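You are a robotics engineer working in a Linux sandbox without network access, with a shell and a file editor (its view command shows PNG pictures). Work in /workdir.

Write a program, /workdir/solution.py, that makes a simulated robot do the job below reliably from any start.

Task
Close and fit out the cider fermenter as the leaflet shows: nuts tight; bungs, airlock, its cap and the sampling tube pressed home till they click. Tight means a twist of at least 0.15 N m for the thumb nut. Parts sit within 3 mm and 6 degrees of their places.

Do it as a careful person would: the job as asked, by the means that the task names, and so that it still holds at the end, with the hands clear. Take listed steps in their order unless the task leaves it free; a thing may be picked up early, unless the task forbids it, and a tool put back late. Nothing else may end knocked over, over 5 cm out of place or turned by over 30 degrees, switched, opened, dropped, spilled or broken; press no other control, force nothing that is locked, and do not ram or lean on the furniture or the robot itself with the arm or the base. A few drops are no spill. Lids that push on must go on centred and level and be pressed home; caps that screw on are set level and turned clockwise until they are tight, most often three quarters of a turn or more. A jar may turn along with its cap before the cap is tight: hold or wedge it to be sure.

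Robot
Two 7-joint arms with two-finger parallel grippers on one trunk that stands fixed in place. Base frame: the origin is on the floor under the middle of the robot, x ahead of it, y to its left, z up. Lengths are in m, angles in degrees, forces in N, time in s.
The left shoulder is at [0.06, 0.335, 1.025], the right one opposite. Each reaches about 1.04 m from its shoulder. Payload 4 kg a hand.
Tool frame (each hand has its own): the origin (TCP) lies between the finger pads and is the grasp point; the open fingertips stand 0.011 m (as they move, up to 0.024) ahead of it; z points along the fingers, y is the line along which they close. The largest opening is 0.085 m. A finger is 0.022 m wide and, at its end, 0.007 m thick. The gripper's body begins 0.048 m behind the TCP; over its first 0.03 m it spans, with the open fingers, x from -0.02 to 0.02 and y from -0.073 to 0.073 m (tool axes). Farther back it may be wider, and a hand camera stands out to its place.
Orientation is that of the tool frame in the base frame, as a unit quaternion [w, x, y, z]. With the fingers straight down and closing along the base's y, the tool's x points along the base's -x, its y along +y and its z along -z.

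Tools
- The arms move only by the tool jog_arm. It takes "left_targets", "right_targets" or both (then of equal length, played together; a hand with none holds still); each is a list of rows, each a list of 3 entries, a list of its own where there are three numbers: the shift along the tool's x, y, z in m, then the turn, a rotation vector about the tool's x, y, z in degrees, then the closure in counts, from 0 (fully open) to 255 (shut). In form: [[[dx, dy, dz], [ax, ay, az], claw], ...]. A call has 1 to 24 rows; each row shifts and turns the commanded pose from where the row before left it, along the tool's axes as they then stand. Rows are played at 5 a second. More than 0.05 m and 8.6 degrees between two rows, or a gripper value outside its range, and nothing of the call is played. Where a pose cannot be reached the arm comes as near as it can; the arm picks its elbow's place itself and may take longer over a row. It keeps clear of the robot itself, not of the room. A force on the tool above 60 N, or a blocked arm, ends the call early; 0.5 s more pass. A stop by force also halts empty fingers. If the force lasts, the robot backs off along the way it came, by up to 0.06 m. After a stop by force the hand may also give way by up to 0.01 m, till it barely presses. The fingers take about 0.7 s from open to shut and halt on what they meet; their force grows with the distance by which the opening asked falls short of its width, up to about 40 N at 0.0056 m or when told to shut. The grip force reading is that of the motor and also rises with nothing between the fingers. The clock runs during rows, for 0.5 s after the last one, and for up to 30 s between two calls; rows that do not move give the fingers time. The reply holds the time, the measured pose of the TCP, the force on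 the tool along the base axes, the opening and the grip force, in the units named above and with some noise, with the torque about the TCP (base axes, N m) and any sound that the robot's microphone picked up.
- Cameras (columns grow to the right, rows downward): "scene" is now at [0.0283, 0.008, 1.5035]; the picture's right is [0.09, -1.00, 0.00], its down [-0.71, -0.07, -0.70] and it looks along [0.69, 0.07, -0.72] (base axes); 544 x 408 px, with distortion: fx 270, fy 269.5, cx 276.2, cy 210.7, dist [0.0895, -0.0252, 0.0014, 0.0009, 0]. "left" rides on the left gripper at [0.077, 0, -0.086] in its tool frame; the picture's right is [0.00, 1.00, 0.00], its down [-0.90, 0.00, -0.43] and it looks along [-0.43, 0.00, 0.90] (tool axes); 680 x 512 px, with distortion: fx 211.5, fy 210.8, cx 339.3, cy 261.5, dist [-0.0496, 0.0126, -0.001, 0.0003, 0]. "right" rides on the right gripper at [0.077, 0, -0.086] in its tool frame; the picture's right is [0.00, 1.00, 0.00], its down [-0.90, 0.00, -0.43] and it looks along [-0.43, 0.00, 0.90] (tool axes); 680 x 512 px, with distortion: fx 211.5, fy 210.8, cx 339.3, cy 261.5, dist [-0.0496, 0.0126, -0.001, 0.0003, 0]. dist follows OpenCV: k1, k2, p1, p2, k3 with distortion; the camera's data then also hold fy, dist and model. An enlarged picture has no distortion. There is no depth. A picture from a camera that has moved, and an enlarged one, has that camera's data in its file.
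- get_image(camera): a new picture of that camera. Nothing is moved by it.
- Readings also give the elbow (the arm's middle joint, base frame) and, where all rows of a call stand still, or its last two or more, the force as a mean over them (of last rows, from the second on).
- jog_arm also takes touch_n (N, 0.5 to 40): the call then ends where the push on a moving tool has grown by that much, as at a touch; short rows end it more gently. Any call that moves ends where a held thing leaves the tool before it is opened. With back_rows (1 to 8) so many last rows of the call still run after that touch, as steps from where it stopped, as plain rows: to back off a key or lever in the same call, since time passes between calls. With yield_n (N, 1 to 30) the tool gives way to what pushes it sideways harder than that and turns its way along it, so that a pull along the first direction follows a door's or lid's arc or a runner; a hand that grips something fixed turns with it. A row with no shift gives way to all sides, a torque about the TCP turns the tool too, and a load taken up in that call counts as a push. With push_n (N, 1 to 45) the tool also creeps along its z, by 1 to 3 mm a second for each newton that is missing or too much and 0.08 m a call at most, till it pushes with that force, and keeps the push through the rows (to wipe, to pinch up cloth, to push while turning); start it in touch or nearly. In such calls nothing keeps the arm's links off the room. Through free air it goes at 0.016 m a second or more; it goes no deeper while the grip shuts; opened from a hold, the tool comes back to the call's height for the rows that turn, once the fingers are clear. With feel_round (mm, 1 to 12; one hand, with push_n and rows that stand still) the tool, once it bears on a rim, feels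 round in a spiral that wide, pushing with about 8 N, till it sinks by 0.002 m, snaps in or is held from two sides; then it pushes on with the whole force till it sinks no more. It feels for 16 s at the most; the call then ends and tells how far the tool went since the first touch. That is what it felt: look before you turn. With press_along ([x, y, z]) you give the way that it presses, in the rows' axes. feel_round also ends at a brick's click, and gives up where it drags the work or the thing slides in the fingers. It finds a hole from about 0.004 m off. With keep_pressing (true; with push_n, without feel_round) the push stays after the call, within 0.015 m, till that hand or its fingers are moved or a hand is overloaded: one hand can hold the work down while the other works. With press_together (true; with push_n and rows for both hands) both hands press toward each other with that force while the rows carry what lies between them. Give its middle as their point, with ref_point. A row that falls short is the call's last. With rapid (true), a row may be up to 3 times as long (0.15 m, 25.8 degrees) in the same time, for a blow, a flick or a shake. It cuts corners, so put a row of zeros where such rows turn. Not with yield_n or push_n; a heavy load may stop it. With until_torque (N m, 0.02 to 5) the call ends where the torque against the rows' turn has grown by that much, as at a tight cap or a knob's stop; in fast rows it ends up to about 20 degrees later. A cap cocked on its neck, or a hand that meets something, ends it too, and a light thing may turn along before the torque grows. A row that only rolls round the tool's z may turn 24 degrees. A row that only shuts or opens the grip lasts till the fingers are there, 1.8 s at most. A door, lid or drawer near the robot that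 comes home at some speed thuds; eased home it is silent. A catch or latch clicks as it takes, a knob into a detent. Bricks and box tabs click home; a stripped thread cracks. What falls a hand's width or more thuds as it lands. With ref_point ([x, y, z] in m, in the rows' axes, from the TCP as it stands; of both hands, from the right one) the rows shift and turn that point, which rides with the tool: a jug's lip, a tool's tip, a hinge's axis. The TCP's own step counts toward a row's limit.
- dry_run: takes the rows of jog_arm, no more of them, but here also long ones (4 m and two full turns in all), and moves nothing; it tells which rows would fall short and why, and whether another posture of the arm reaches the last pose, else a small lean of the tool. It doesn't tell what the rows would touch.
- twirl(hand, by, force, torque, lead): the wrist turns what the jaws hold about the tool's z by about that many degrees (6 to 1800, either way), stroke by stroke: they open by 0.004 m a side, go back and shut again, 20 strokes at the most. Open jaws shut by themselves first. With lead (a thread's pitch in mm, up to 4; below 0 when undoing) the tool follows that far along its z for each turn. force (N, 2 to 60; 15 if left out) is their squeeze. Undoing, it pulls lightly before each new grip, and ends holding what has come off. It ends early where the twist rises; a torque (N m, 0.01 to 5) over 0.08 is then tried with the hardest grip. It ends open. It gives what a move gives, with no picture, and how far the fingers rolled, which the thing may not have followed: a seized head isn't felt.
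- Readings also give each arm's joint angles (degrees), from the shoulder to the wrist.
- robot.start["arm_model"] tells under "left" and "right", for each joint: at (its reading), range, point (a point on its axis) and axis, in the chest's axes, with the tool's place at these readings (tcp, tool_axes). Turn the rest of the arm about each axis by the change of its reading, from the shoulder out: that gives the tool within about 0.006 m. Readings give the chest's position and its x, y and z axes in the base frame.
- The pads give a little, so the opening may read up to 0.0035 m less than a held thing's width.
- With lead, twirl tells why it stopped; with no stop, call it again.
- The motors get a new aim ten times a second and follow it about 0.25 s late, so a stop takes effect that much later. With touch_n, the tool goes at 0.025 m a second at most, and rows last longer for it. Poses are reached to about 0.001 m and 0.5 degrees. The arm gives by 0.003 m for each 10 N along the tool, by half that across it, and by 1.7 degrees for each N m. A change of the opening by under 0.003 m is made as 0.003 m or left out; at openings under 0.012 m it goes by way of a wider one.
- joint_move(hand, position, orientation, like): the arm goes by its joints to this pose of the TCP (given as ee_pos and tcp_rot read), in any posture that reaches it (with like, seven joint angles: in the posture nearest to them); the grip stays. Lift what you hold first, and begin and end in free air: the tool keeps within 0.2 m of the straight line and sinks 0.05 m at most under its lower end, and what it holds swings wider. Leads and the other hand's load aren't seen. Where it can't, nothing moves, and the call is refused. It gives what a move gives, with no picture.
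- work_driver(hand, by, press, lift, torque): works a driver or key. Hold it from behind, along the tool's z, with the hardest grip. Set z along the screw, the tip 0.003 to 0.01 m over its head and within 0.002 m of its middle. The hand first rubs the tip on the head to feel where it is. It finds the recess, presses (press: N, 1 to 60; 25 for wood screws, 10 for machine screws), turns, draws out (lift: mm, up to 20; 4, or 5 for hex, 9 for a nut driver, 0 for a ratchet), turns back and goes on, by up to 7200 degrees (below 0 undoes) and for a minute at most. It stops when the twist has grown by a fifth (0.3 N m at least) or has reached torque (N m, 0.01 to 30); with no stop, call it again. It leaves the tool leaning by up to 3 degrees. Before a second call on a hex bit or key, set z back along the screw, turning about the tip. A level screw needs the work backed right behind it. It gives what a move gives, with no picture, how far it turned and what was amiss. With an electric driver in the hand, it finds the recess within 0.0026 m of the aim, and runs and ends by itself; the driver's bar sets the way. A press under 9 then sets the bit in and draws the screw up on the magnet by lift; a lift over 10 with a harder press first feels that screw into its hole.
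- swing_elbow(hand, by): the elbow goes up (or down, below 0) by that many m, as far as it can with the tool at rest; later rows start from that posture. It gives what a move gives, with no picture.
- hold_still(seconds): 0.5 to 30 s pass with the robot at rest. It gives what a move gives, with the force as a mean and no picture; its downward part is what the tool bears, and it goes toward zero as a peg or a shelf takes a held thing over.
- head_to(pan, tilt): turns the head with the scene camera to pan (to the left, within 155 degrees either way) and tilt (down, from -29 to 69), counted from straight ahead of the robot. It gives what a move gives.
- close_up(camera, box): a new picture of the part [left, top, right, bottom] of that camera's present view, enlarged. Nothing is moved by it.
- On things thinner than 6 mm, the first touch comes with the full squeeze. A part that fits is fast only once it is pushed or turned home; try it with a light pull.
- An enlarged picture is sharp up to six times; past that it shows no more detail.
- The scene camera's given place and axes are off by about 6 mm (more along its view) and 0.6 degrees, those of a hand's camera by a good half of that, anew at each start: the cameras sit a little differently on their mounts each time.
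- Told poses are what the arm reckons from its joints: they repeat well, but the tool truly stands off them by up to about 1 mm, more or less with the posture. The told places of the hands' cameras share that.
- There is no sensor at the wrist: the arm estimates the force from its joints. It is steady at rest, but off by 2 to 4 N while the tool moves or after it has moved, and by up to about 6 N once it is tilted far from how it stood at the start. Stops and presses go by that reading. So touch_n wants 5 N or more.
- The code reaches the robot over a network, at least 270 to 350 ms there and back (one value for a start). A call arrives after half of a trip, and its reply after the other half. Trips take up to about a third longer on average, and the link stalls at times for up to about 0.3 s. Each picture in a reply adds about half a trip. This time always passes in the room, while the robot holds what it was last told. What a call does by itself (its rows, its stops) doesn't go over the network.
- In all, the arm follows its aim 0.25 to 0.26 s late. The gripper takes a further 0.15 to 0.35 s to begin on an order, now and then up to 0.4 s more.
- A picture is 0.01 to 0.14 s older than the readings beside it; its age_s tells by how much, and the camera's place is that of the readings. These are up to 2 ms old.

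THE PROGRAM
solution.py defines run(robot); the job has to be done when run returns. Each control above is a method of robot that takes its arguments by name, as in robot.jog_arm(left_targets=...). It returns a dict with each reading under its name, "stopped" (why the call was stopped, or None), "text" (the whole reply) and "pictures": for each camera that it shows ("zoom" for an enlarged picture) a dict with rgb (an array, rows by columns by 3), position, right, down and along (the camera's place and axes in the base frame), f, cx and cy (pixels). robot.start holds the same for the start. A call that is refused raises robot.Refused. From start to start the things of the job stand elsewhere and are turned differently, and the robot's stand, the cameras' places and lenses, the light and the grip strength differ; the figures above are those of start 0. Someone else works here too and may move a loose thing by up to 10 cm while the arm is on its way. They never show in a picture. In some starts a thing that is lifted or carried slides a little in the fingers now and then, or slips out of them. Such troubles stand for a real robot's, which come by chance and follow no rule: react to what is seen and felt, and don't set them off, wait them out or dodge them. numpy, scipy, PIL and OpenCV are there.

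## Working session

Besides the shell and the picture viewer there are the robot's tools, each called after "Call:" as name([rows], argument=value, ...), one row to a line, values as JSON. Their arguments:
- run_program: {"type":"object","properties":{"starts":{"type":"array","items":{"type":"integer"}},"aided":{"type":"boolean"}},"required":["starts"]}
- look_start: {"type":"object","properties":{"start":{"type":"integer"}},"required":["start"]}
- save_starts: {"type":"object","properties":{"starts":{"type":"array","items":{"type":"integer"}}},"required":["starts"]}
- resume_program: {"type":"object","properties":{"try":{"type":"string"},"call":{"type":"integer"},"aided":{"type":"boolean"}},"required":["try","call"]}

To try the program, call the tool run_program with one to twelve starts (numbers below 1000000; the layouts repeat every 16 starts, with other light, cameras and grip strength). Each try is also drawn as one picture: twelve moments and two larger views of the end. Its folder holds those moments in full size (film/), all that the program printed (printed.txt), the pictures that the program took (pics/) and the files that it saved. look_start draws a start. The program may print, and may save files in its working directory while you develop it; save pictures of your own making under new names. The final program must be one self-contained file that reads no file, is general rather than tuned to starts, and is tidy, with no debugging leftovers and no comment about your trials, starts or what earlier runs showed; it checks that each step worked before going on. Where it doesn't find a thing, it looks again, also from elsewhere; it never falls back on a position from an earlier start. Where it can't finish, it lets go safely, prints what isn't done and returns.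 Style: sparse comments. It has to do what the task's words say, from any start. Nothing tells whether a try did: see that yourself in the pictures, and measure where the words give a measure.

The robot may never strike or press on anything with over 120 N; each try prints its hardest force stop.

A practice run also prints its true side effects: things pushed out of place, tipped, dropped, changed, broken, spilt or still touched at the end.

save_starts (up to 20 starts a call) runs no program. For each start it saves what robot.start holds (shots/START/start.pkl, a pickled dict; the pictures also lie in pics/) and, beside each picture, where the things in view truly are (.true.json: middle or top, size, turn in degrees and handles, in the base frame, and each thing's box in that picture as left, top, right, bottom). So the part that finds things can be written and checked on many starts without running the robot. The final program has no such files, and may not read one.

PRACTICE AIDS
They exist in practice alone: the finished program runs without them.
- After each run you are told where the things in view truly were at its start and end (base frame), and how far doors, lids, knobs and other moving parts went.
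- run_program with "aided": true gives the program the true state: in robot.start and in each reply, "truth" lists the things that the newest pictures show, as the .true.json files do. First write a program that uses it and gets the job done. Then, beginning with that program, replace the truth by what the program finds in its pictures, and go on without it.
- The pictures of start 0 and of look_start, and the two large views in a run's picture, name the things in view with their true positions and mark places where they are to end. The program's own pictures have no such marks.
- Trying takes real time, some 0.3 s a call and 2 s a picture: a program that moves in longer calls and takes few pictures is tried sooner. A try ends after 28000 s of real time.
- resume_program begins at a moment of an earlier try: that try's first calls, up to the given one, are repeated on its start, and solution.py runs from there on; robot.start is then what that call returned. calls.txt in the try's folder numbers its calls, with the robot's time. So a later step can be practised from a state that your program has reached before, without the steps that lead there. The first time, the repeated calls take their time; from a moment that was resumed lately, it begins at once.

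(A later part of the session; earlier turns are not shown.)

View /tmp/m.png

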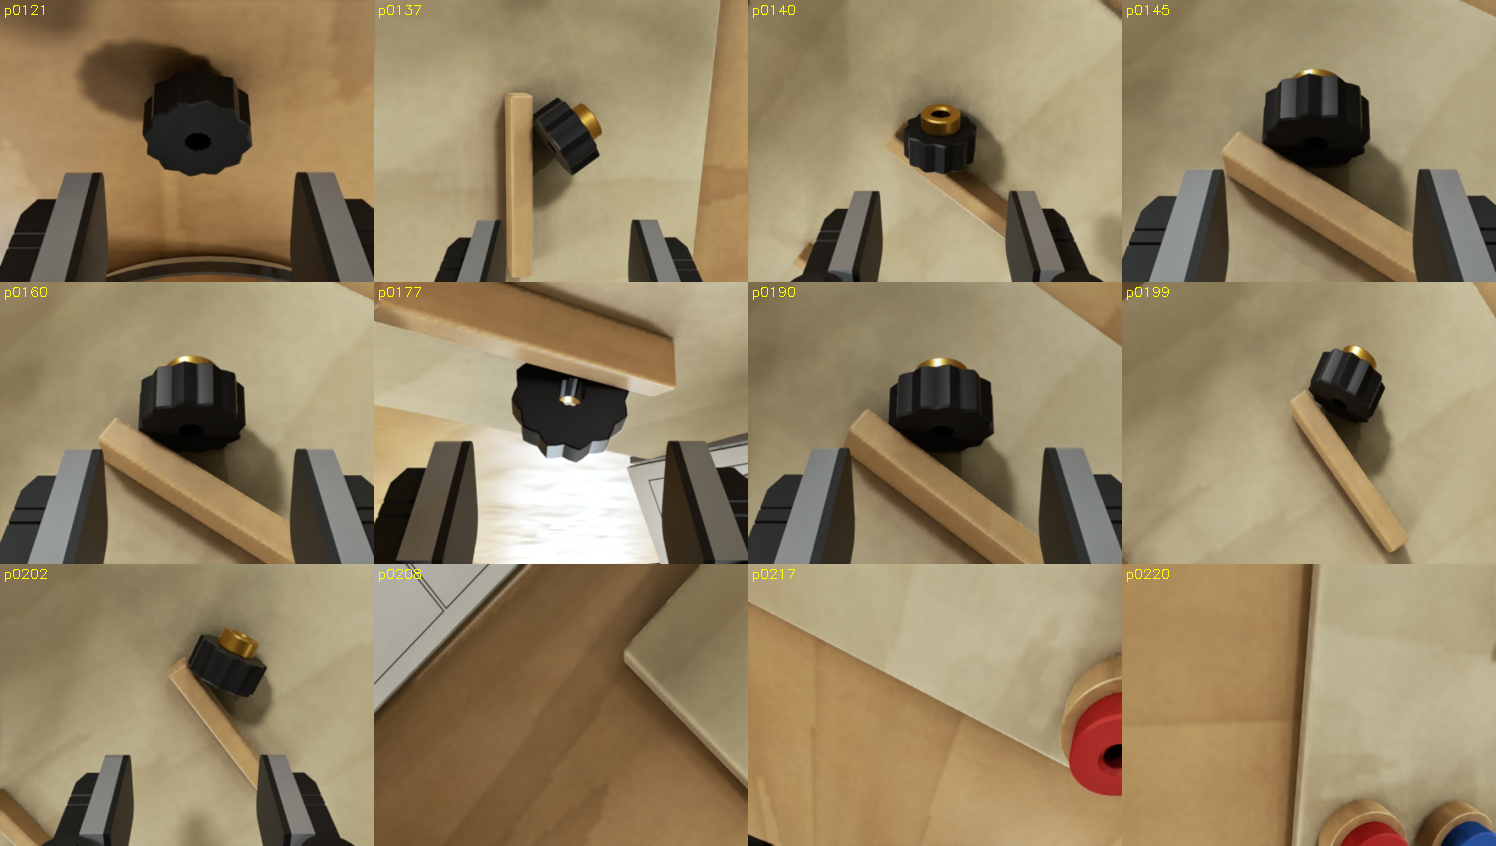

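```bash
cd /workdir && ls && wc -l src/*.py && cat build.sh sub.py && cat src/a_base.py
```

```text
all_search.sh
bak
build.sh
crop.py
dev.py
mont.py
off.py
pics
runs
shots
solution.py
src
start0
sub.py
sv
t_cal.py
t_clut.py
t_col.py
t_col2.py
t_crop.py
t_dbg.py
t_geo.py
t_geo2.py
t_geo3.py
t_geo4.py
t_geo5.py
t_grip.py
t_jar.py
t_kin.py
t_mock.py
t_mock2.py
t_plan.py
t_prof.py
t_search.py
t_spot.py
   194 src/a_base.py
   216 src/b_shapes.py
   118 src/c_parts.py
   274 src/d_fit.py
   126 src/e_find.py
   181 src/f_rig.py
   185 src/g_paths.py
   110 src/h_grips.py
   287 src/i_eyes.py
   314 src/j_hands.py
   275 src/k_place.py
   154 src/l_job.py
    72 src/x_dev.py
    42 src/x_geo.py
    46 src/x_log.py
    61 src/x_rig0.py
    14 src/x_survey.py
    13 src/x_t1.py
    27 src/x_t2.py
    14 src/x_t3.py
    15 src/x_t4.py
     5 src/x_t5.py
    14 src/x_t6.py
  2757 total
#!/bin/bash
# build.sh extra... : concatenates the sources into solution.py
cd /workdir/src; cat [a-m]_*.py "$@" > ../solution.py
def sub(f,a,b,c=1):
    s=open('/workdir/src/'+f).read(); assert s.count(a)>=1,(f,a); open('/workdir/src/'+f,'w').write(s.replace(a,b) if c==0 else s.replace(a,b,c))
def cut(f,a,b,new):
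    s=open('/workdir/src/'+f).read(); i=s.index(a); j=s.index(b,i) if b else len(s); open('/workdir/src/'+f,'w').write(s[:i]+new+s[j:])
"""Closes and fits out the cider fermenter in the order of its leaflet."""
import copy
import re
from contextlib import suppress

import numpy as np
import cv2
from scipy import ndimage
from scipy.sparse.csgraph import dijkstra
from scipy.spatial import cKDTree
from scipy.spatial.distance import cdist
from scipy.spatial.transform import Rotation

UP = np.array([0.0, 0.0, 1.0])
HANDS = ("left", "right")
SIDE = {"left": 1.0, "right": -1.0}
OTHER = {"left": "right", "right": "left"}
MAX_GAP = 0.085
CAMERA_AT = np.array([0.077, 0.0, -0.086])
CAMERA_AXES = np.array([[0, -0.9023, -0.431], [1, 0, 0], [0, -0.431, 0.9023]])


class Trouble(Exception):
    """A step did not work out."""


class NoWay(Trouble):
    """An arm cannot get to its goal."""


class JarLost(Trouble):
    """The jar is not where it was."""


class Refusal(Trouble):
    """The robot did not accept a call."""


# ---------------------------------------------------------------- geometry

def unit(v):
    v = np.asarray(v, float)
    return v / np.maximum(np.linalg.norm(v, axis=-1, keepdims=True), 1e-12)


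def norm(v):
    return np.linalg.norm(v, axis=-1)


def rot(axis, degrees):
    return Rotation.from_rotvec(unit(axis) * np.radians(degrees)[..., None]).as_matrix()


def rotvec(R):
    return Rotation.from_matrix(R).as_rotvec()


def pose(R=np.eye(3), p=(0, 0, 0)):
    T = np.zeros(np.broadcast_shapes(np.shape(R)[:-2], np.shape(p)[:-1]) + (4, 4))
    T[..., :3, :3], T[..., :3, 3], T[..., 3, 3] = R, p, 1
    return T


def inv(T):
    return np.linalg.inv(T)


def apply(T, points):
    """Points carried by one pose, or by each of many."""
    shift = T[..., None, :3, 3] if np.ndim(points) > 1 else T[..., :3, 3]
    return np.asarray(points) @ np.swapaxes(T[..., :3, :3], -1, -2) + shift


def shifted(T, by):
    T = T.copy()
    T[..., :3, 3] += by
    return T


def turned(T, R, about):
    return pose(R, about - R @ about) @ T


def angle(a, b):
    return np.degrees(np.arccos(np.clip(np.sum(unit(a) * unit(b), -1), -1, 1)))


def align(a, b):
    """The least rotation that takes direction a to direction b."""
    axis = np.cross(unit(a), unit(b))
    if norm(axis) < 1e-8:
        axis = np.cross(a, [0.6, 0.8, 0.01])
    return rot(axis, angle(a, b))


def heading(degrees):
    a = np.radians(degrees)
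    return np.stack([np.cos(a), np.sin(a), np.zeros_like(a)], -1)


def azimuth(v):
    return np.degrees(np.arctan2(v[..., 1], v[..., 0]))


def tool_axes(towards, tilt):
    """Fingers tilted from straight down towards an azimuth, the camera on that side."""
    return rot(UP, towards) @ rot([0, 1, 0], -tilt) @ np.diag([1.0, -1.0, -1.0])


def between(A, B, s):
    turn = Rotation.from_rotvec(s * rotvec(A[:3, :3].T @ B[:3, :3])).as_matrix()
    return pose(A[:3, :3] @ turn, A[:3, 3] + s * (B[:3, 3] - A[:3, 3]))


# ---------------------------------------------------------------- arms

def spin(axis, a):
    R = np.zeros(np.shape(a) + (3, 3))
    i, j = (axis + 1) % 3, (axis + 2) % 3
    R[..., axis, axis] = 1
    R[..., i, i] = R[..., j, j] = np.cos(a)
    R[..., j, i], R[..., i, j] = np.sin(a), -np.sin(a)
    return R


class Arm:
    """An ideal shoulder-elbow-wrist chain: enough to judge reach and to choose postures."""

    SWIVELS = np.radians(np.arange(-75, 76, 15.0))

    def __init__(self, hand, start):
        model = start["arm_model"][hand]
        points = np.array(model["point"])
        self.side = SIDE[hand]
        self.shoulder = np.array(start["chest position"]) + [*points[0, :2], points[1, 2]]
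        self.upper, self.fore = norm(points[3] - points[1]), norm(points[5] - points[3])
        self.tool = norm(np.array(model["tcp"]) - points[5])
        self.limits = np.array(model["range"])
        self.signs = np.array([-self.side, 1, self.side, 1, self.side, 1, self.side])

    def forward(self, joints):
        """Tool poses, elbows and wrists."""
        q = (np.radians(joints) * self.signs).T
        R = spin(2, q[0]) @ spin(1, q[1])
        elbow = self.shoulder + self.upper * R[..., 2]
        R = R @ spin(2, q[2]) @ spin(1, q[3])
        wrist = elbow + self.fore * R[..., 2]
        R = R @ spin(2, q[4]) @ spin(1, q[5]) @ spin(2, q[6] + np.pi)
        return pose(R, wrist + self.tool * R[..., 2]), elbow, wrist

    def slack(self, T):
        """How much farther the arm could stretch at these poses."""
        wrist = T[..., :3, 3] - self.tool * T[..., :3, 2]
        return self.upper + self.fore - norm(wrist - self.shoulder)

    def within_reach(self, T, slack=0.015):
        """The pose, leaned about its TCP as far as the arm needs to reach it."""
        axis = np.cross(-T[:3, 2], self.shoulder - T[:3, 3])
        leaned = np.array([turned(T, R, T[:3, 3]) for R in rot(axis, np.arange(0, 20, 0.5))])
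        return leaned[np.argmax(np.minimum(self.slack(leaned), slack))]

    def solve(self, T, near=None):
        """Best joint angles for each pose, and their cost (infinite if out of reach)."""
        T = np.reshape(T, (-1, 1, 4, 4))
        wrist = T[..., :3, 3] - self.tool * T[..., :3, 2] - self.shoulder
        span = norm(wrist)[..., None]
        d = wrist / span
        reach = np.minimum(span, self.upper + self.fore - 1e-4)
        along = (self.upper ** 2 - self.fore ** 2 + reach ** 2) / (2 * reach)
        high = unit(UP - d * d[..., 2:])
        swivel = self.SWIVELS[None, :, None]
        out = np.cos(swivel) * high + np.sin(swivel) * self.side * np.cross(high, d)
        elbow = along * d + np.sqrt(np.maximum(self.upper ** 2 - along ** 2, 0)) * out
        u, f = unit(elbow), unit(reach * d - elbow)
        q1, q2 = np.arctan2(u[..., 1], u[..., 0]), np.arccos(u[..., 2])
        R = spin(2, q1) @ spin(1, q2)
        f = np.einsum("...ji,...j->...i", R, f)
        q3, q4 = np.arctan2(f[..., 1], f[..., 0]), np.arccos(np.clip(f[..., 2], -1, 1))
        W = np.swapaxes(R @ spin(2, q3) @ spin(1, q4), -1, -2) @ T[..., :3, :3]
        q5, q6 = np.arctan2(W[..., 1, 2], W[..., 0, 2]), np.arccos(np.clip(W[..., 2, 2], -1, 1))
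        q7 = np.arctan2(W[..., 2, 1], -W[..., 2, 0]) - np.pi
        q = np.degrees(np.stack([q1, q2, q3, q4, q5, q6, q7], -1))
        q = np.concatenate([q, q * [1, 1, 1, 1, 1, -1, 1] + [0, 0, 0, 0, 180, 0, 180]], 1)
        q = (q * self.signs + 180) % 360 - 180
        margin = np.minimum(q - self.limits[:, 0], self.limits[:, 1] - q)
        cost = (np.maximum(1 - margin / [40, 20, 40, 15, 40, 15, 40], 0) ** 2).sum(-1) * 2
        cost += np.tile((np.degrees(self.SWIVELS) - 15) / 90, 2) ** 2
        cost += ((q[..., 4] / 180) ** 2 + (q[..., 6] / 180) ** 2) * 0.5
        cost += np.maximum(1 - np.abs(q[..., 5]) / 25, 0) + 0.3 * (q[..., 5] < 0)
        if near is not None:
            cost += np.abs(q - near).max(-1) / 150
        cost[(margin.min(-1) < 1.5) | (span[..., 0] > self.upper + self.fore - 0.001)] = np.inf
        best, rows = cost.argmin(1), np.arange(len(q))
        return q[rows, best], cost[rows, best]
```

```bash
cd /workdir && cat src/b_shapes.py src/c_parts.py
```

```text
# ---------------------------------------------------------------- shapes (given in mm, kept in m)

class Piece:
    """A solid made from a plane figure."""

    CELL = 0.0002

    def draw(self, figure):
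        self.low = figure.min(0) - 3 * self.CELL
        size = ((figure.max(0) - self.low) / self.CELL).astype(int) + 5
        mask = np.zeros(size[::-1], np.uint8)
        cv2.fillPoly(mask, [np.round((figure - self.low) / self.CELL * 16).astype(np.int32)], 1, shift=4)
        self.mask = ndimage.binary_erosion(mask, iterations=2)

    def within(self, a, b):
        i = np.clip(((b - self.low[1]) / self.CELL + 0.5).astype(int), 0, self.mask.shape[0] - 1)
        j = np.clip(((a - self.low[0]) / self.CELL + 0.5).astype(int), 0, self.mask.shape[1] - 1)
        return self.mask[i, j]

    def crossed(self, points, rays, ends):
        """Which of these stretches of rays pass through the piece."""
        mid = np.sum((self.middle - points) * rays, -1)
        half = np.sqrt(np.maximum(self.radius ** 2 - norm(self.middle - points) ** 2 + mid ** 2, 0))
        slope = np.where(np.abs(rays[:, 2]) < 1e-6, 1e-6, rays[:, 2])
        levels = np.sort((self.heights - points[:, 2:]) / slope[:, None], 1)
        t0 = np.maximum(np.maximum(mid - half, levels[:, 0]), 0.0)
        t1 = np.minimum(np.minimum(mid + half, levels[:, 1]), ends)
        hit = t1 > t0
        if hit.any():
            t = t0[hit, None] + (t1 - t0)[hit, None] * np.linspace(0.02, 0.98, 26)
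            hit[hit] = self.holds(points[hit, None] + t[..., None] * rays[hit, None]).any(1)
        return hit


def along_outline(corners, spacing):
    """Points and directions along a polyline."""
    steps = np.diff(corners, axis=0)
    marks = np.concatenate([[0], np.cumsum(norm(steps))])
    count = max(int(marks[-1] / spacing + 0.5123), 1)
    s = (np.arange(count) + 0.5) / count * marks[-1]
    k = np.searchsorted(marks, s) - 1
    return corners[k] + unit(steps[k]) * (s - marks[k])[:, None], unit(steps[k])


class Round(Piece):
    """A solid of revolution: (radius, height) corners, from its underside outward and up."""

    def __init__(self, profile, colour=None, at=(0, 0), lines=(), quiet=(), plain=False):
        p = self.profile = np.array(profile, float) / 1000
        self.colour, self.at = colour, np.array([*at, 0]) / 1000
        self.heights = np.array([p[:, 1].min(), p[:, 1].max()])
        self.middle = self.at + UP * self.heights.mean()
        self.radius = np.hypot(p[:, 0].max(), np.ptp(self.heights) / 2)
        self.draw(np.where(p == [0, np.inf], [-0.001, 0], p))
        steps = np.roll(p, -1, 0) - p
        bent = (angle(steps, np.roll(steps, 1, 0)) > 25) & (not plain)
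        self.circles = [c for k, c in enumerate(p) if bent[k] and c[0] > 0 and k not in quiet]
        self.circles += [np.array(c) / 1000 for c in lines]
        self.walls = [(a, d) for a, d in zip(p, steps) if d[1] > 0.0012 and a[0] > 0 and not plain]

    def holds(self, P):
        return self.within(np.hypot(P[..., 0] - self.at[0], P[..., 1] - self.at[1]), P[..., 2])

    def edges(self, eye, spacing):
        eye = eye - self.at
        facing, points, tangents = azimuth(eye), [np.zeros((0, 3))], [np.zeros((0, 3))]
        for r, z in self.circles:
            count = max(int(2 * np.pi * r / spacing), 6)
            out = heading(facing + (np.arange(count) + 0.5) * 360 / count)
            points.append(r * out + z * UP)
            tangents.append(np.cross(UP, out))
        for a, d in self.walls:
            c = (a[0] - (a[1] - eye[2]) * d[0] / d[1]) / max(np.hypot(*eye[:2]), 1e-6)
            if abs(c) < 0.95:
                rz = along_outline(np.array([a, a + d]), spacing)[0]
                for out in heading(facing + np.degrees(np.arccos(c)) * np.array([1, -1])):
                    points.append(rz[:, :1] * out + rz[:, 1:] * UP)
                    tangents.append(np.tile(unit(d[0] * out + d[1] * UP), (len(rz), 1)))
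        return np.vstack(points) + self.at, np.vstack(tangents)

    def skin(self, spacing):
        points = []
        for a, b in zip(self.profile, np.roll(self.profile, -1, 0)):
            if max(a[0], b[0]) > 0:
                for r, z in np.linspace(a, b, int(norm(b - a) / spacing) + 1, endpoint=False):
                    count = int(2 * np.pi * r / spacing) + 3
                    points.append(r * heading(np.arange(count) * 360 / count) + z * UP)
        return np.vstack(points) + self.at


class Slab(Piece):
    """An outline between two heights, with a bore in its middle."""

    CELL = 0.0003

    def __init__(self, outline, bottom, top, colour=None, bore=0):
        self.outline, self.colour, self.bore = np.array(outline, float) / 1000, colour, bore / 1000
        self.heights = np.array([bottom, top]) / 1000
        self.middle = np.array([*(self.outline.min(0) + self.outline.max(0)) / 2, self.heights.mean()])
        self.radius = np.hypot(norm(self.outline - self.middle[:2]).max(), np.ptp(self.heights) / 2)
        self.draw(self.outline)

    def holds(self, P):
        level = np.abs(P[..., 2] - self.middle[2]) < np.ptp(self.heights) / 2 - 0.0003
        return level & self.within(P[..., 0], P[..., 1]) & (norm(P[..., :2]) >= self.bore)

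    def edges(self, eye, spacing):
        xy, d = along_outline(np.vstack([self.outline, self.outline[:1]]), spacing)
        points = [np.column_stack([xy, np.full(len(xy), z)]) for z in self.heights]
        return np.vstack(points), np.tile(np.column_stack([d, np.zeros(len(d))]), (2, 1))

    def skin(self, spacing):
        low, high = self.outline.min(0), self.outline.max(0)
        x, y = np.meshgrid(np.arange(low[0], high[0], spacing), np.arange(low[1], high[1], spacing))
        inside = self.within(x, y) & (np.hypot(x, y) >= self.bore)
        face = np.column_stack([x[inside], y[inside], np.full(inside.sum(), self.heights[1])])
        return np.vstack([face, self.edges(UP, spacing)[0]])


class Shape:
    def __init__(self, *pieces):
        self.pieces, self.skins, self.sketches = pieces, {}, {}
        points = self.skin(0.004)
        self.middle = (points.min(0) + points.max(0)) / 2
        self.radius = norm(points - self.middle).max()
        self.height = points[:, 2].max()
        self.round = all(isinstance(p, Round) and not p.at.any() for p in pieces)
        self.hollow = self.round and self.radius > 3 * self.height
        self.main = max((p for p in pieces if p.colour), key=lambda p: p.mask.shape[1] * p.CELL, default=None)
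        self.solid = not self.hollow and any(p.colour != "wood" for p in pieces)

    def skin(self, grain):
        if grain not in self.skins:
            self.skins[grain] = np.vstack([p.skin(grain) for p in self.pieces])
        return self.skins[grain]

    def hides(self, points, eye):
        rays, hidden = unit(eye - points), np.zeros(len(points), bool)
        near = norm(np.cross(self.middle - points, rays)) < self.radius
        if near.any():
            for piece in self.pieces:
                hidden[near] |= piece.crossed(points[near], rays[near], norm(eye - points[near]))
        return hidden

    def edges(self, eye, spacing):
        """Points on the edges that show from the eye, and the edges' directions there."""
        points, tangents = map(np.vstack, zip(*[p.edges(eye, spacing) for p in self.pieces]))
        seen = ~self.hides(points, eye)
        return points[seen], tangents[seen]

    def patches(self, eye, count):
        """Points well inside the coloured faces that show from the eye, and their colours."""
        points, colours = [], []
        for piece in (p for p in self.pieces if p.colour):
            P = np.random.default_rng(0).permutation(piece.skin(self.radius / 14))[:10 * count]
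            P = P[~self.hides(P, eye)]
            rays = unit(eye - P)
            across = unit(np.cross(rays, [0.1, 0.2, 1]))
            for aside in (across, -across, np.cross(rays, across), np.cross(across, rays)):
                inside = piece.crossed(P + 0.0012 * aside - 0.02 * rays, rays, np.full(len(P), 0.03))
                P = np.where(inside[:, None], P, np.nan)
            points.append(P[np.isfinite(P[:, 0])][:count if piece is self.main else count // 2])
            colours += [piece.colour] * len(points[-1])
        return np.vstack(points), np.array(colours)

    def lumps(self, T):
        return [apply(T, p.skin(p.radius / 4)) for p in self.pieces]

    def sketch(self, eye):
        """A few edge points and coloured points, as seen from about that side."""
        R = spin(2, np.arctan2(eye[1], eye[0]) * self.round)
        side = tuple(np.round(unit((eye - self.middle) @ R) * (10 if self.round else 5)))
        if side not in self.sketches:
            eye = self.middle + unit(side) * max(0.35, 3 * self.radius)
            points, tangents = self.edges(eye, self.radius / 20)
            step = len(points) // 90 + 1
            self.sketches[side] = (points[::step], tangents[::step], *self.patches(eye, 24))
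        *vectors, colours = self.sketches[side]
        return (*[v @ R.T for v in vectors], colours)


class Group(Shape):
    """Shapes that stand fast together."""

    def __init__(self, members):
        self.members = members
        super().__init__()

    def skin(self, grain):
        return np.vstack([apply(T, shape.skin(grain)) for shape, T in self.members])

    def hides(self, points, eye):
        return np.any([shape.hides(apply(inv(T), points), apply(inv(T), eye)) for shape, T in self.members], 0)

    def edges(self, eye, spacing):
        found = [(shape.edges(apply(inv(T), eye), spacing), T) for shape, T in self.members]
        points = np.vstack([apply(T, p) for (p, _), T in found])
        seen = ~self.hides(points, eye)
        return points[seen], np.vstack([d @ T[:3, :3].T for (_, d), T in found])[seen]


def arc(centre, radius, first, last, count=9):
    return (np.array(centre) + radius * heading(np.linspace(first, last, count))[:, :2]).tolist()


def rod(radius, bottom, top, **more):
    return Round([(0, bottom), (radius, bottom), (radius, top), (0, top)], **more)


def eared_disc(radius, ear, stud, pin):
    """The outline of the lid, and of the flange under it."""
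    slant, neck = np.degrees(np.arctan2(stud, pin)), np.degrees(np.arcsin(ear / radius))
    return (arc((0, 0), radius, 180 + neck, 360 - neck, 40) + arc((stud, 0), ear, -90, slant)
            + arc((0, pin), ear, slant, 180 - slant) + arc((-stud, 0), ear, 180 - slant, 270))


# ---------------------------------------------------------------- the things of the job

SEAT, LID_LEVEL, STUD_TOP, BOARD = 0.1456, 0.1546, 0.172, 0.010
STUDS = np.array([[-0.083, 0, 0], [0.083, 0, 0]])
LID_PLATE, PORT_TOP, PLUG, BUNG_HEIGHT = 0.008, 0.0185, 0.014, 0.027
PORTS = {"red": (90, 16.5, 11.0), "blue": (210, 14.8, 9.4), "yellow": (330, 13.05, 7.7)}
BOARD_HALF = np.array([0.135, 0.14])
HOLDERS = {"red": (-105, 19, 11.5), "blue": (-53, 17, 9.9), "yellow": (-1, 15.7, 8.2)}
NUTS = ("first nut", "second nut")


def port_at(colour):
    return 0.031 * heading(float(PORTS[colour][0]))


def make_jar():
    flange = Slab(eared_disc(70, 14, 83, 80), 131.8, 145.6, "white", bore=62)
    rim = Round([(48.7, 131.8), (66, 131.8), (66, 148.6), (62.5, 148.6), (60.7, 146.6), (60.7, 145.6), (48.7, 145.6)],
                "white", quiet=(0, 1, 4), lines=[(66, 145.6)])
    pin = Round([(0, 145.6), (3.86, 145.6), (3.86, 172), (2.5, 175), (0, 175)], "black", (0, 80), quiet=(2,))
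    pieces = [flange, rim, pin, rod(64, 0, 130, plain=True)]
    for at in STUDS[:, :2] * 1000:
        stud = [(0, 154.6), (3, 154.6), (3, 170.4), (2, 171.9), (0, 171.9)]
        pieces += [rod(9, 145.6, 154.6, at=at), Round(stud, at=at, quiet=(2,), lines=[(3, 160.9)])]
    jar = Shape(*pieces)
    jar.main, jar.hollow = rim, True
    return jar


def make_lid():
    pieces = [Slab(eared_disc(66, 14, 83, 80), 0, 8.1, "white")]
    for colour, (_, outer, inner) in PORTS.items():
        collar = [(inner, 8.1), (outer, 8.1), (outer, 18.5), (inner + 0.8, 18.5), (inner, 17.7)]
        pieces.append(Round(collar, at=port_at(colour)[:2] * 1000, quiet=(0, 3), lines=[(outer, 12.5)]))
    for at, r in (((-83, 0), 3.64), ((83, 0), 3.64), ((0, 80), 4.6)):
        pieces.append(Round([(r, 7), (r + 1, 7), (r + 1, 8.1), (r, 8.1)], at=at, quiet=(0, 1, 2)))
    return Shape(*pieces)


def make_board(*posts):
    corners = BOARD_HALF * [[-1, -1], [1, -1], [1, 1], [-1, 1]] * 1000
    pieces = [Round([(bore, 10), (r, 10), (r, top), (bore, top)], "wood", at, quiet=(0,)) for at, r, bore, top in posts]
    return Shape(Slab(corners, 0, 10, "board"), *pieces)


def make_bung(colour, head, bore):
    plug = PORTS[colour][2]
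    profile = [(bore, 0), (plug - 1.8, 0), (plug, 6), (plug, 14), (head, 14), (head, 26), (head - 1, 27),
               (bore + 1.5, 27), (bore, 25.1)]
    return Shape(Round(profile, colour, quiet=(0,)))


def make_shapes():
    jar = make_jar()
    nut = Shape(Round([(3.3, 0), (7, 0), (7, 6), (3.3, 6)], "brass", quiet=(3,)),
                Round([(3.3, 6), (12.9, 6), (12.9, 18), (3.3, 18)], "black", quiet=(0,)))
    body = [(0, 0), (2.4, 0), (4, 2.6), (4, 23), (6.7, 23), (16, 29), (16, 66), (14.5, 66), (14.5, 32), (4, 32),
            (4, 71.2), (2.6, 74), (0, 74)]
    bell = [(6.6, 1.2), (8.4, 0), (8.8, 0), (9.3, 0.4), (9.3, 33.4), (0, 33.4), (0, 30.3), (6.6, 30.3)]
    shapes = {
        "jar": jar,
        "studs": Shape(*jar.pieces[5::2]),
        "lid board": make_board(*[((x, -95), r, bore, 25) for x, r, bore in HOLDERS.values()]),
        "airlock board": make_board(((-95, 0), 11, 4.5, 80), ((-95, 90), 9.6, 2.8, 80), ((-95, -90), 11.5, 4.8, 34)),
        "lid": make_lid(),
        "seal ring": Shape(Round([(50.3, 0), (60.2, 0), (60.2, 8.8), (50.3, 8.8)], "orange")),
        "airlock cap": Shape(Round([(16.4, 0), (19.5, 0), (19.5, 22.6), (18.1, 24), (0, 24), (0, 21), (16.4, 21)], "red")),
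        "red bung": make_bung("red", 15, 4.45),
        "blue bung": make_bung("blue", 12.9, 2.4),
        "yellow bung": make_bung("yellow", 11.3, 3.9),
        "bell": Shape(Round(bell, "green", lines=[(9.3, 30.3)], quiet=(1, 7))),
        "sampling tube": Shape(Round([(0, 0), (2.4, 0), (3.5, 2.5), (3.5, 88), (0, 88)], quiet=(3,)),
                               Round([(0, 88), (8, 88), (8, 107), (5, 110), (0, 110)], "black"),
                               Round([(0, 110), (3.6, 110), (3.6, 114.5), (2.6, 120), (0, 120)])),
        "airlock body": Shape(Round(body, "pale", quiet=(2, 8, 9, 10), lines=[(16, 32)])),
        "thermometer": Shape(Round([(0, 0), (1.2, 0), (1.95, 2.5), (1.95, 95), (0, 95)], "pale", quiet=(2,)), rod(6.2, 95, 104),
                             Round([(0, 104), (18.9, 104), (18.9, 115), (17.9, 116), (0, 116)], "pale", lines=[(17, 116)], quiet=(3,))),
    }
    return {**shapes, **{name: nut for name in NUTS}}


class Fitting:
    """Where a part belongs on the one that takes it, how deep it goes in, and where it may be held.

    Bands are (bottom, top, width) or (bottom, top, width, x, y); spares serve only to pass the part to the other hand.
    The fingers stay above the part's level "keep", and let go of it "drop" above its place; it may stick "rest" above that.
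    A part that clicks home has a level and an opening at which the fingertips can press on it."""

    def __init__(self, parent, at, entry, keep, bands, spares=(), lean=60, drop=0.0, rest=0.0, pressed=()):
        self.parent, self.at, self.entry, self.keep = parent, pose(p=at), entry / 1000, keep / 1000
        self.bands, self.spares, self.lean, self.drop, self.rest = list(bands), list(spares), lean, drop / 1000, rest / 1000
        self.pressed = [size / 1000 for size in pressed]


def make_fittings():
    collars = [(8.1, 18.5, 2 * PORTS[c][1], *port_at(c)[:2] * 1000) for c in PORTS]
    fittings = {
        "seal ring": Fitting("jar", UP * SEAT, 3, 1.5, [(0, 8.8, 11.2, 0, 54.6)], lean=30, drop=2.5),
        "lid": Fitting("jar", UP * LID_LEVEL, 20.4, 8.1, collars, lean=40),
    }
    for name, stud in zip(NUTS, STUDS):
        fittings[name] = Fitting("jar", stud + UP * (LID_LEVEL + LID_PLATE), 9.4, 0, [(6, 18, 27)], [(0, 6, 14)], lean=20, rest=6)
    for colour, head in (("red", 30), ("blue", 25.8), ("yellow", 22.6)):
        fittings[colour + " bung"] = Fitting("lid", port_at(colour) + UP * (PORT_TOP - PLUG), 14, 14.5, [(14, 26, head)],
                                             [(5, 14, 2 * PORTS[colour][2])], rest=11.5, pressed=(27, 13))
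    stem = [(z, z + 28, 4) for z in (12, 40, 68)]
    fittings.update({
        "airlock body": Fitting("red bung", UP * 0.0036, 23.4, 24, [(29, 50, 32), (45, 66, 32)], [(3, 23, 8)],
                                rest=18, pressed=(66, 24)),
        "bell": Fitting("airlock body", UP * 0.0435, 26, 21, [(17, 33, 18.8)], [(0, 17, 18.8)], lean=70, drop=3),
        "airlock cap": Fitting("airlock body", UP * 0.0595, 6.5, -5, [(0, 23, 39)], rest=5, pressed=(24, 13)),
        "thermometer": Fitting("blue bung", UP * -0.068, 95, 96, [(104, 116, 38)], stem, lean=70),
        "sampling tube": Fitting("yellow bung", UP * -0.062, 89, 89, [(88, 107, 16)], [(z, z + 28, 7) for z in (30, 58)],
                                 rest=8, pressed=(120, 0)),
    })
    return fittings
```

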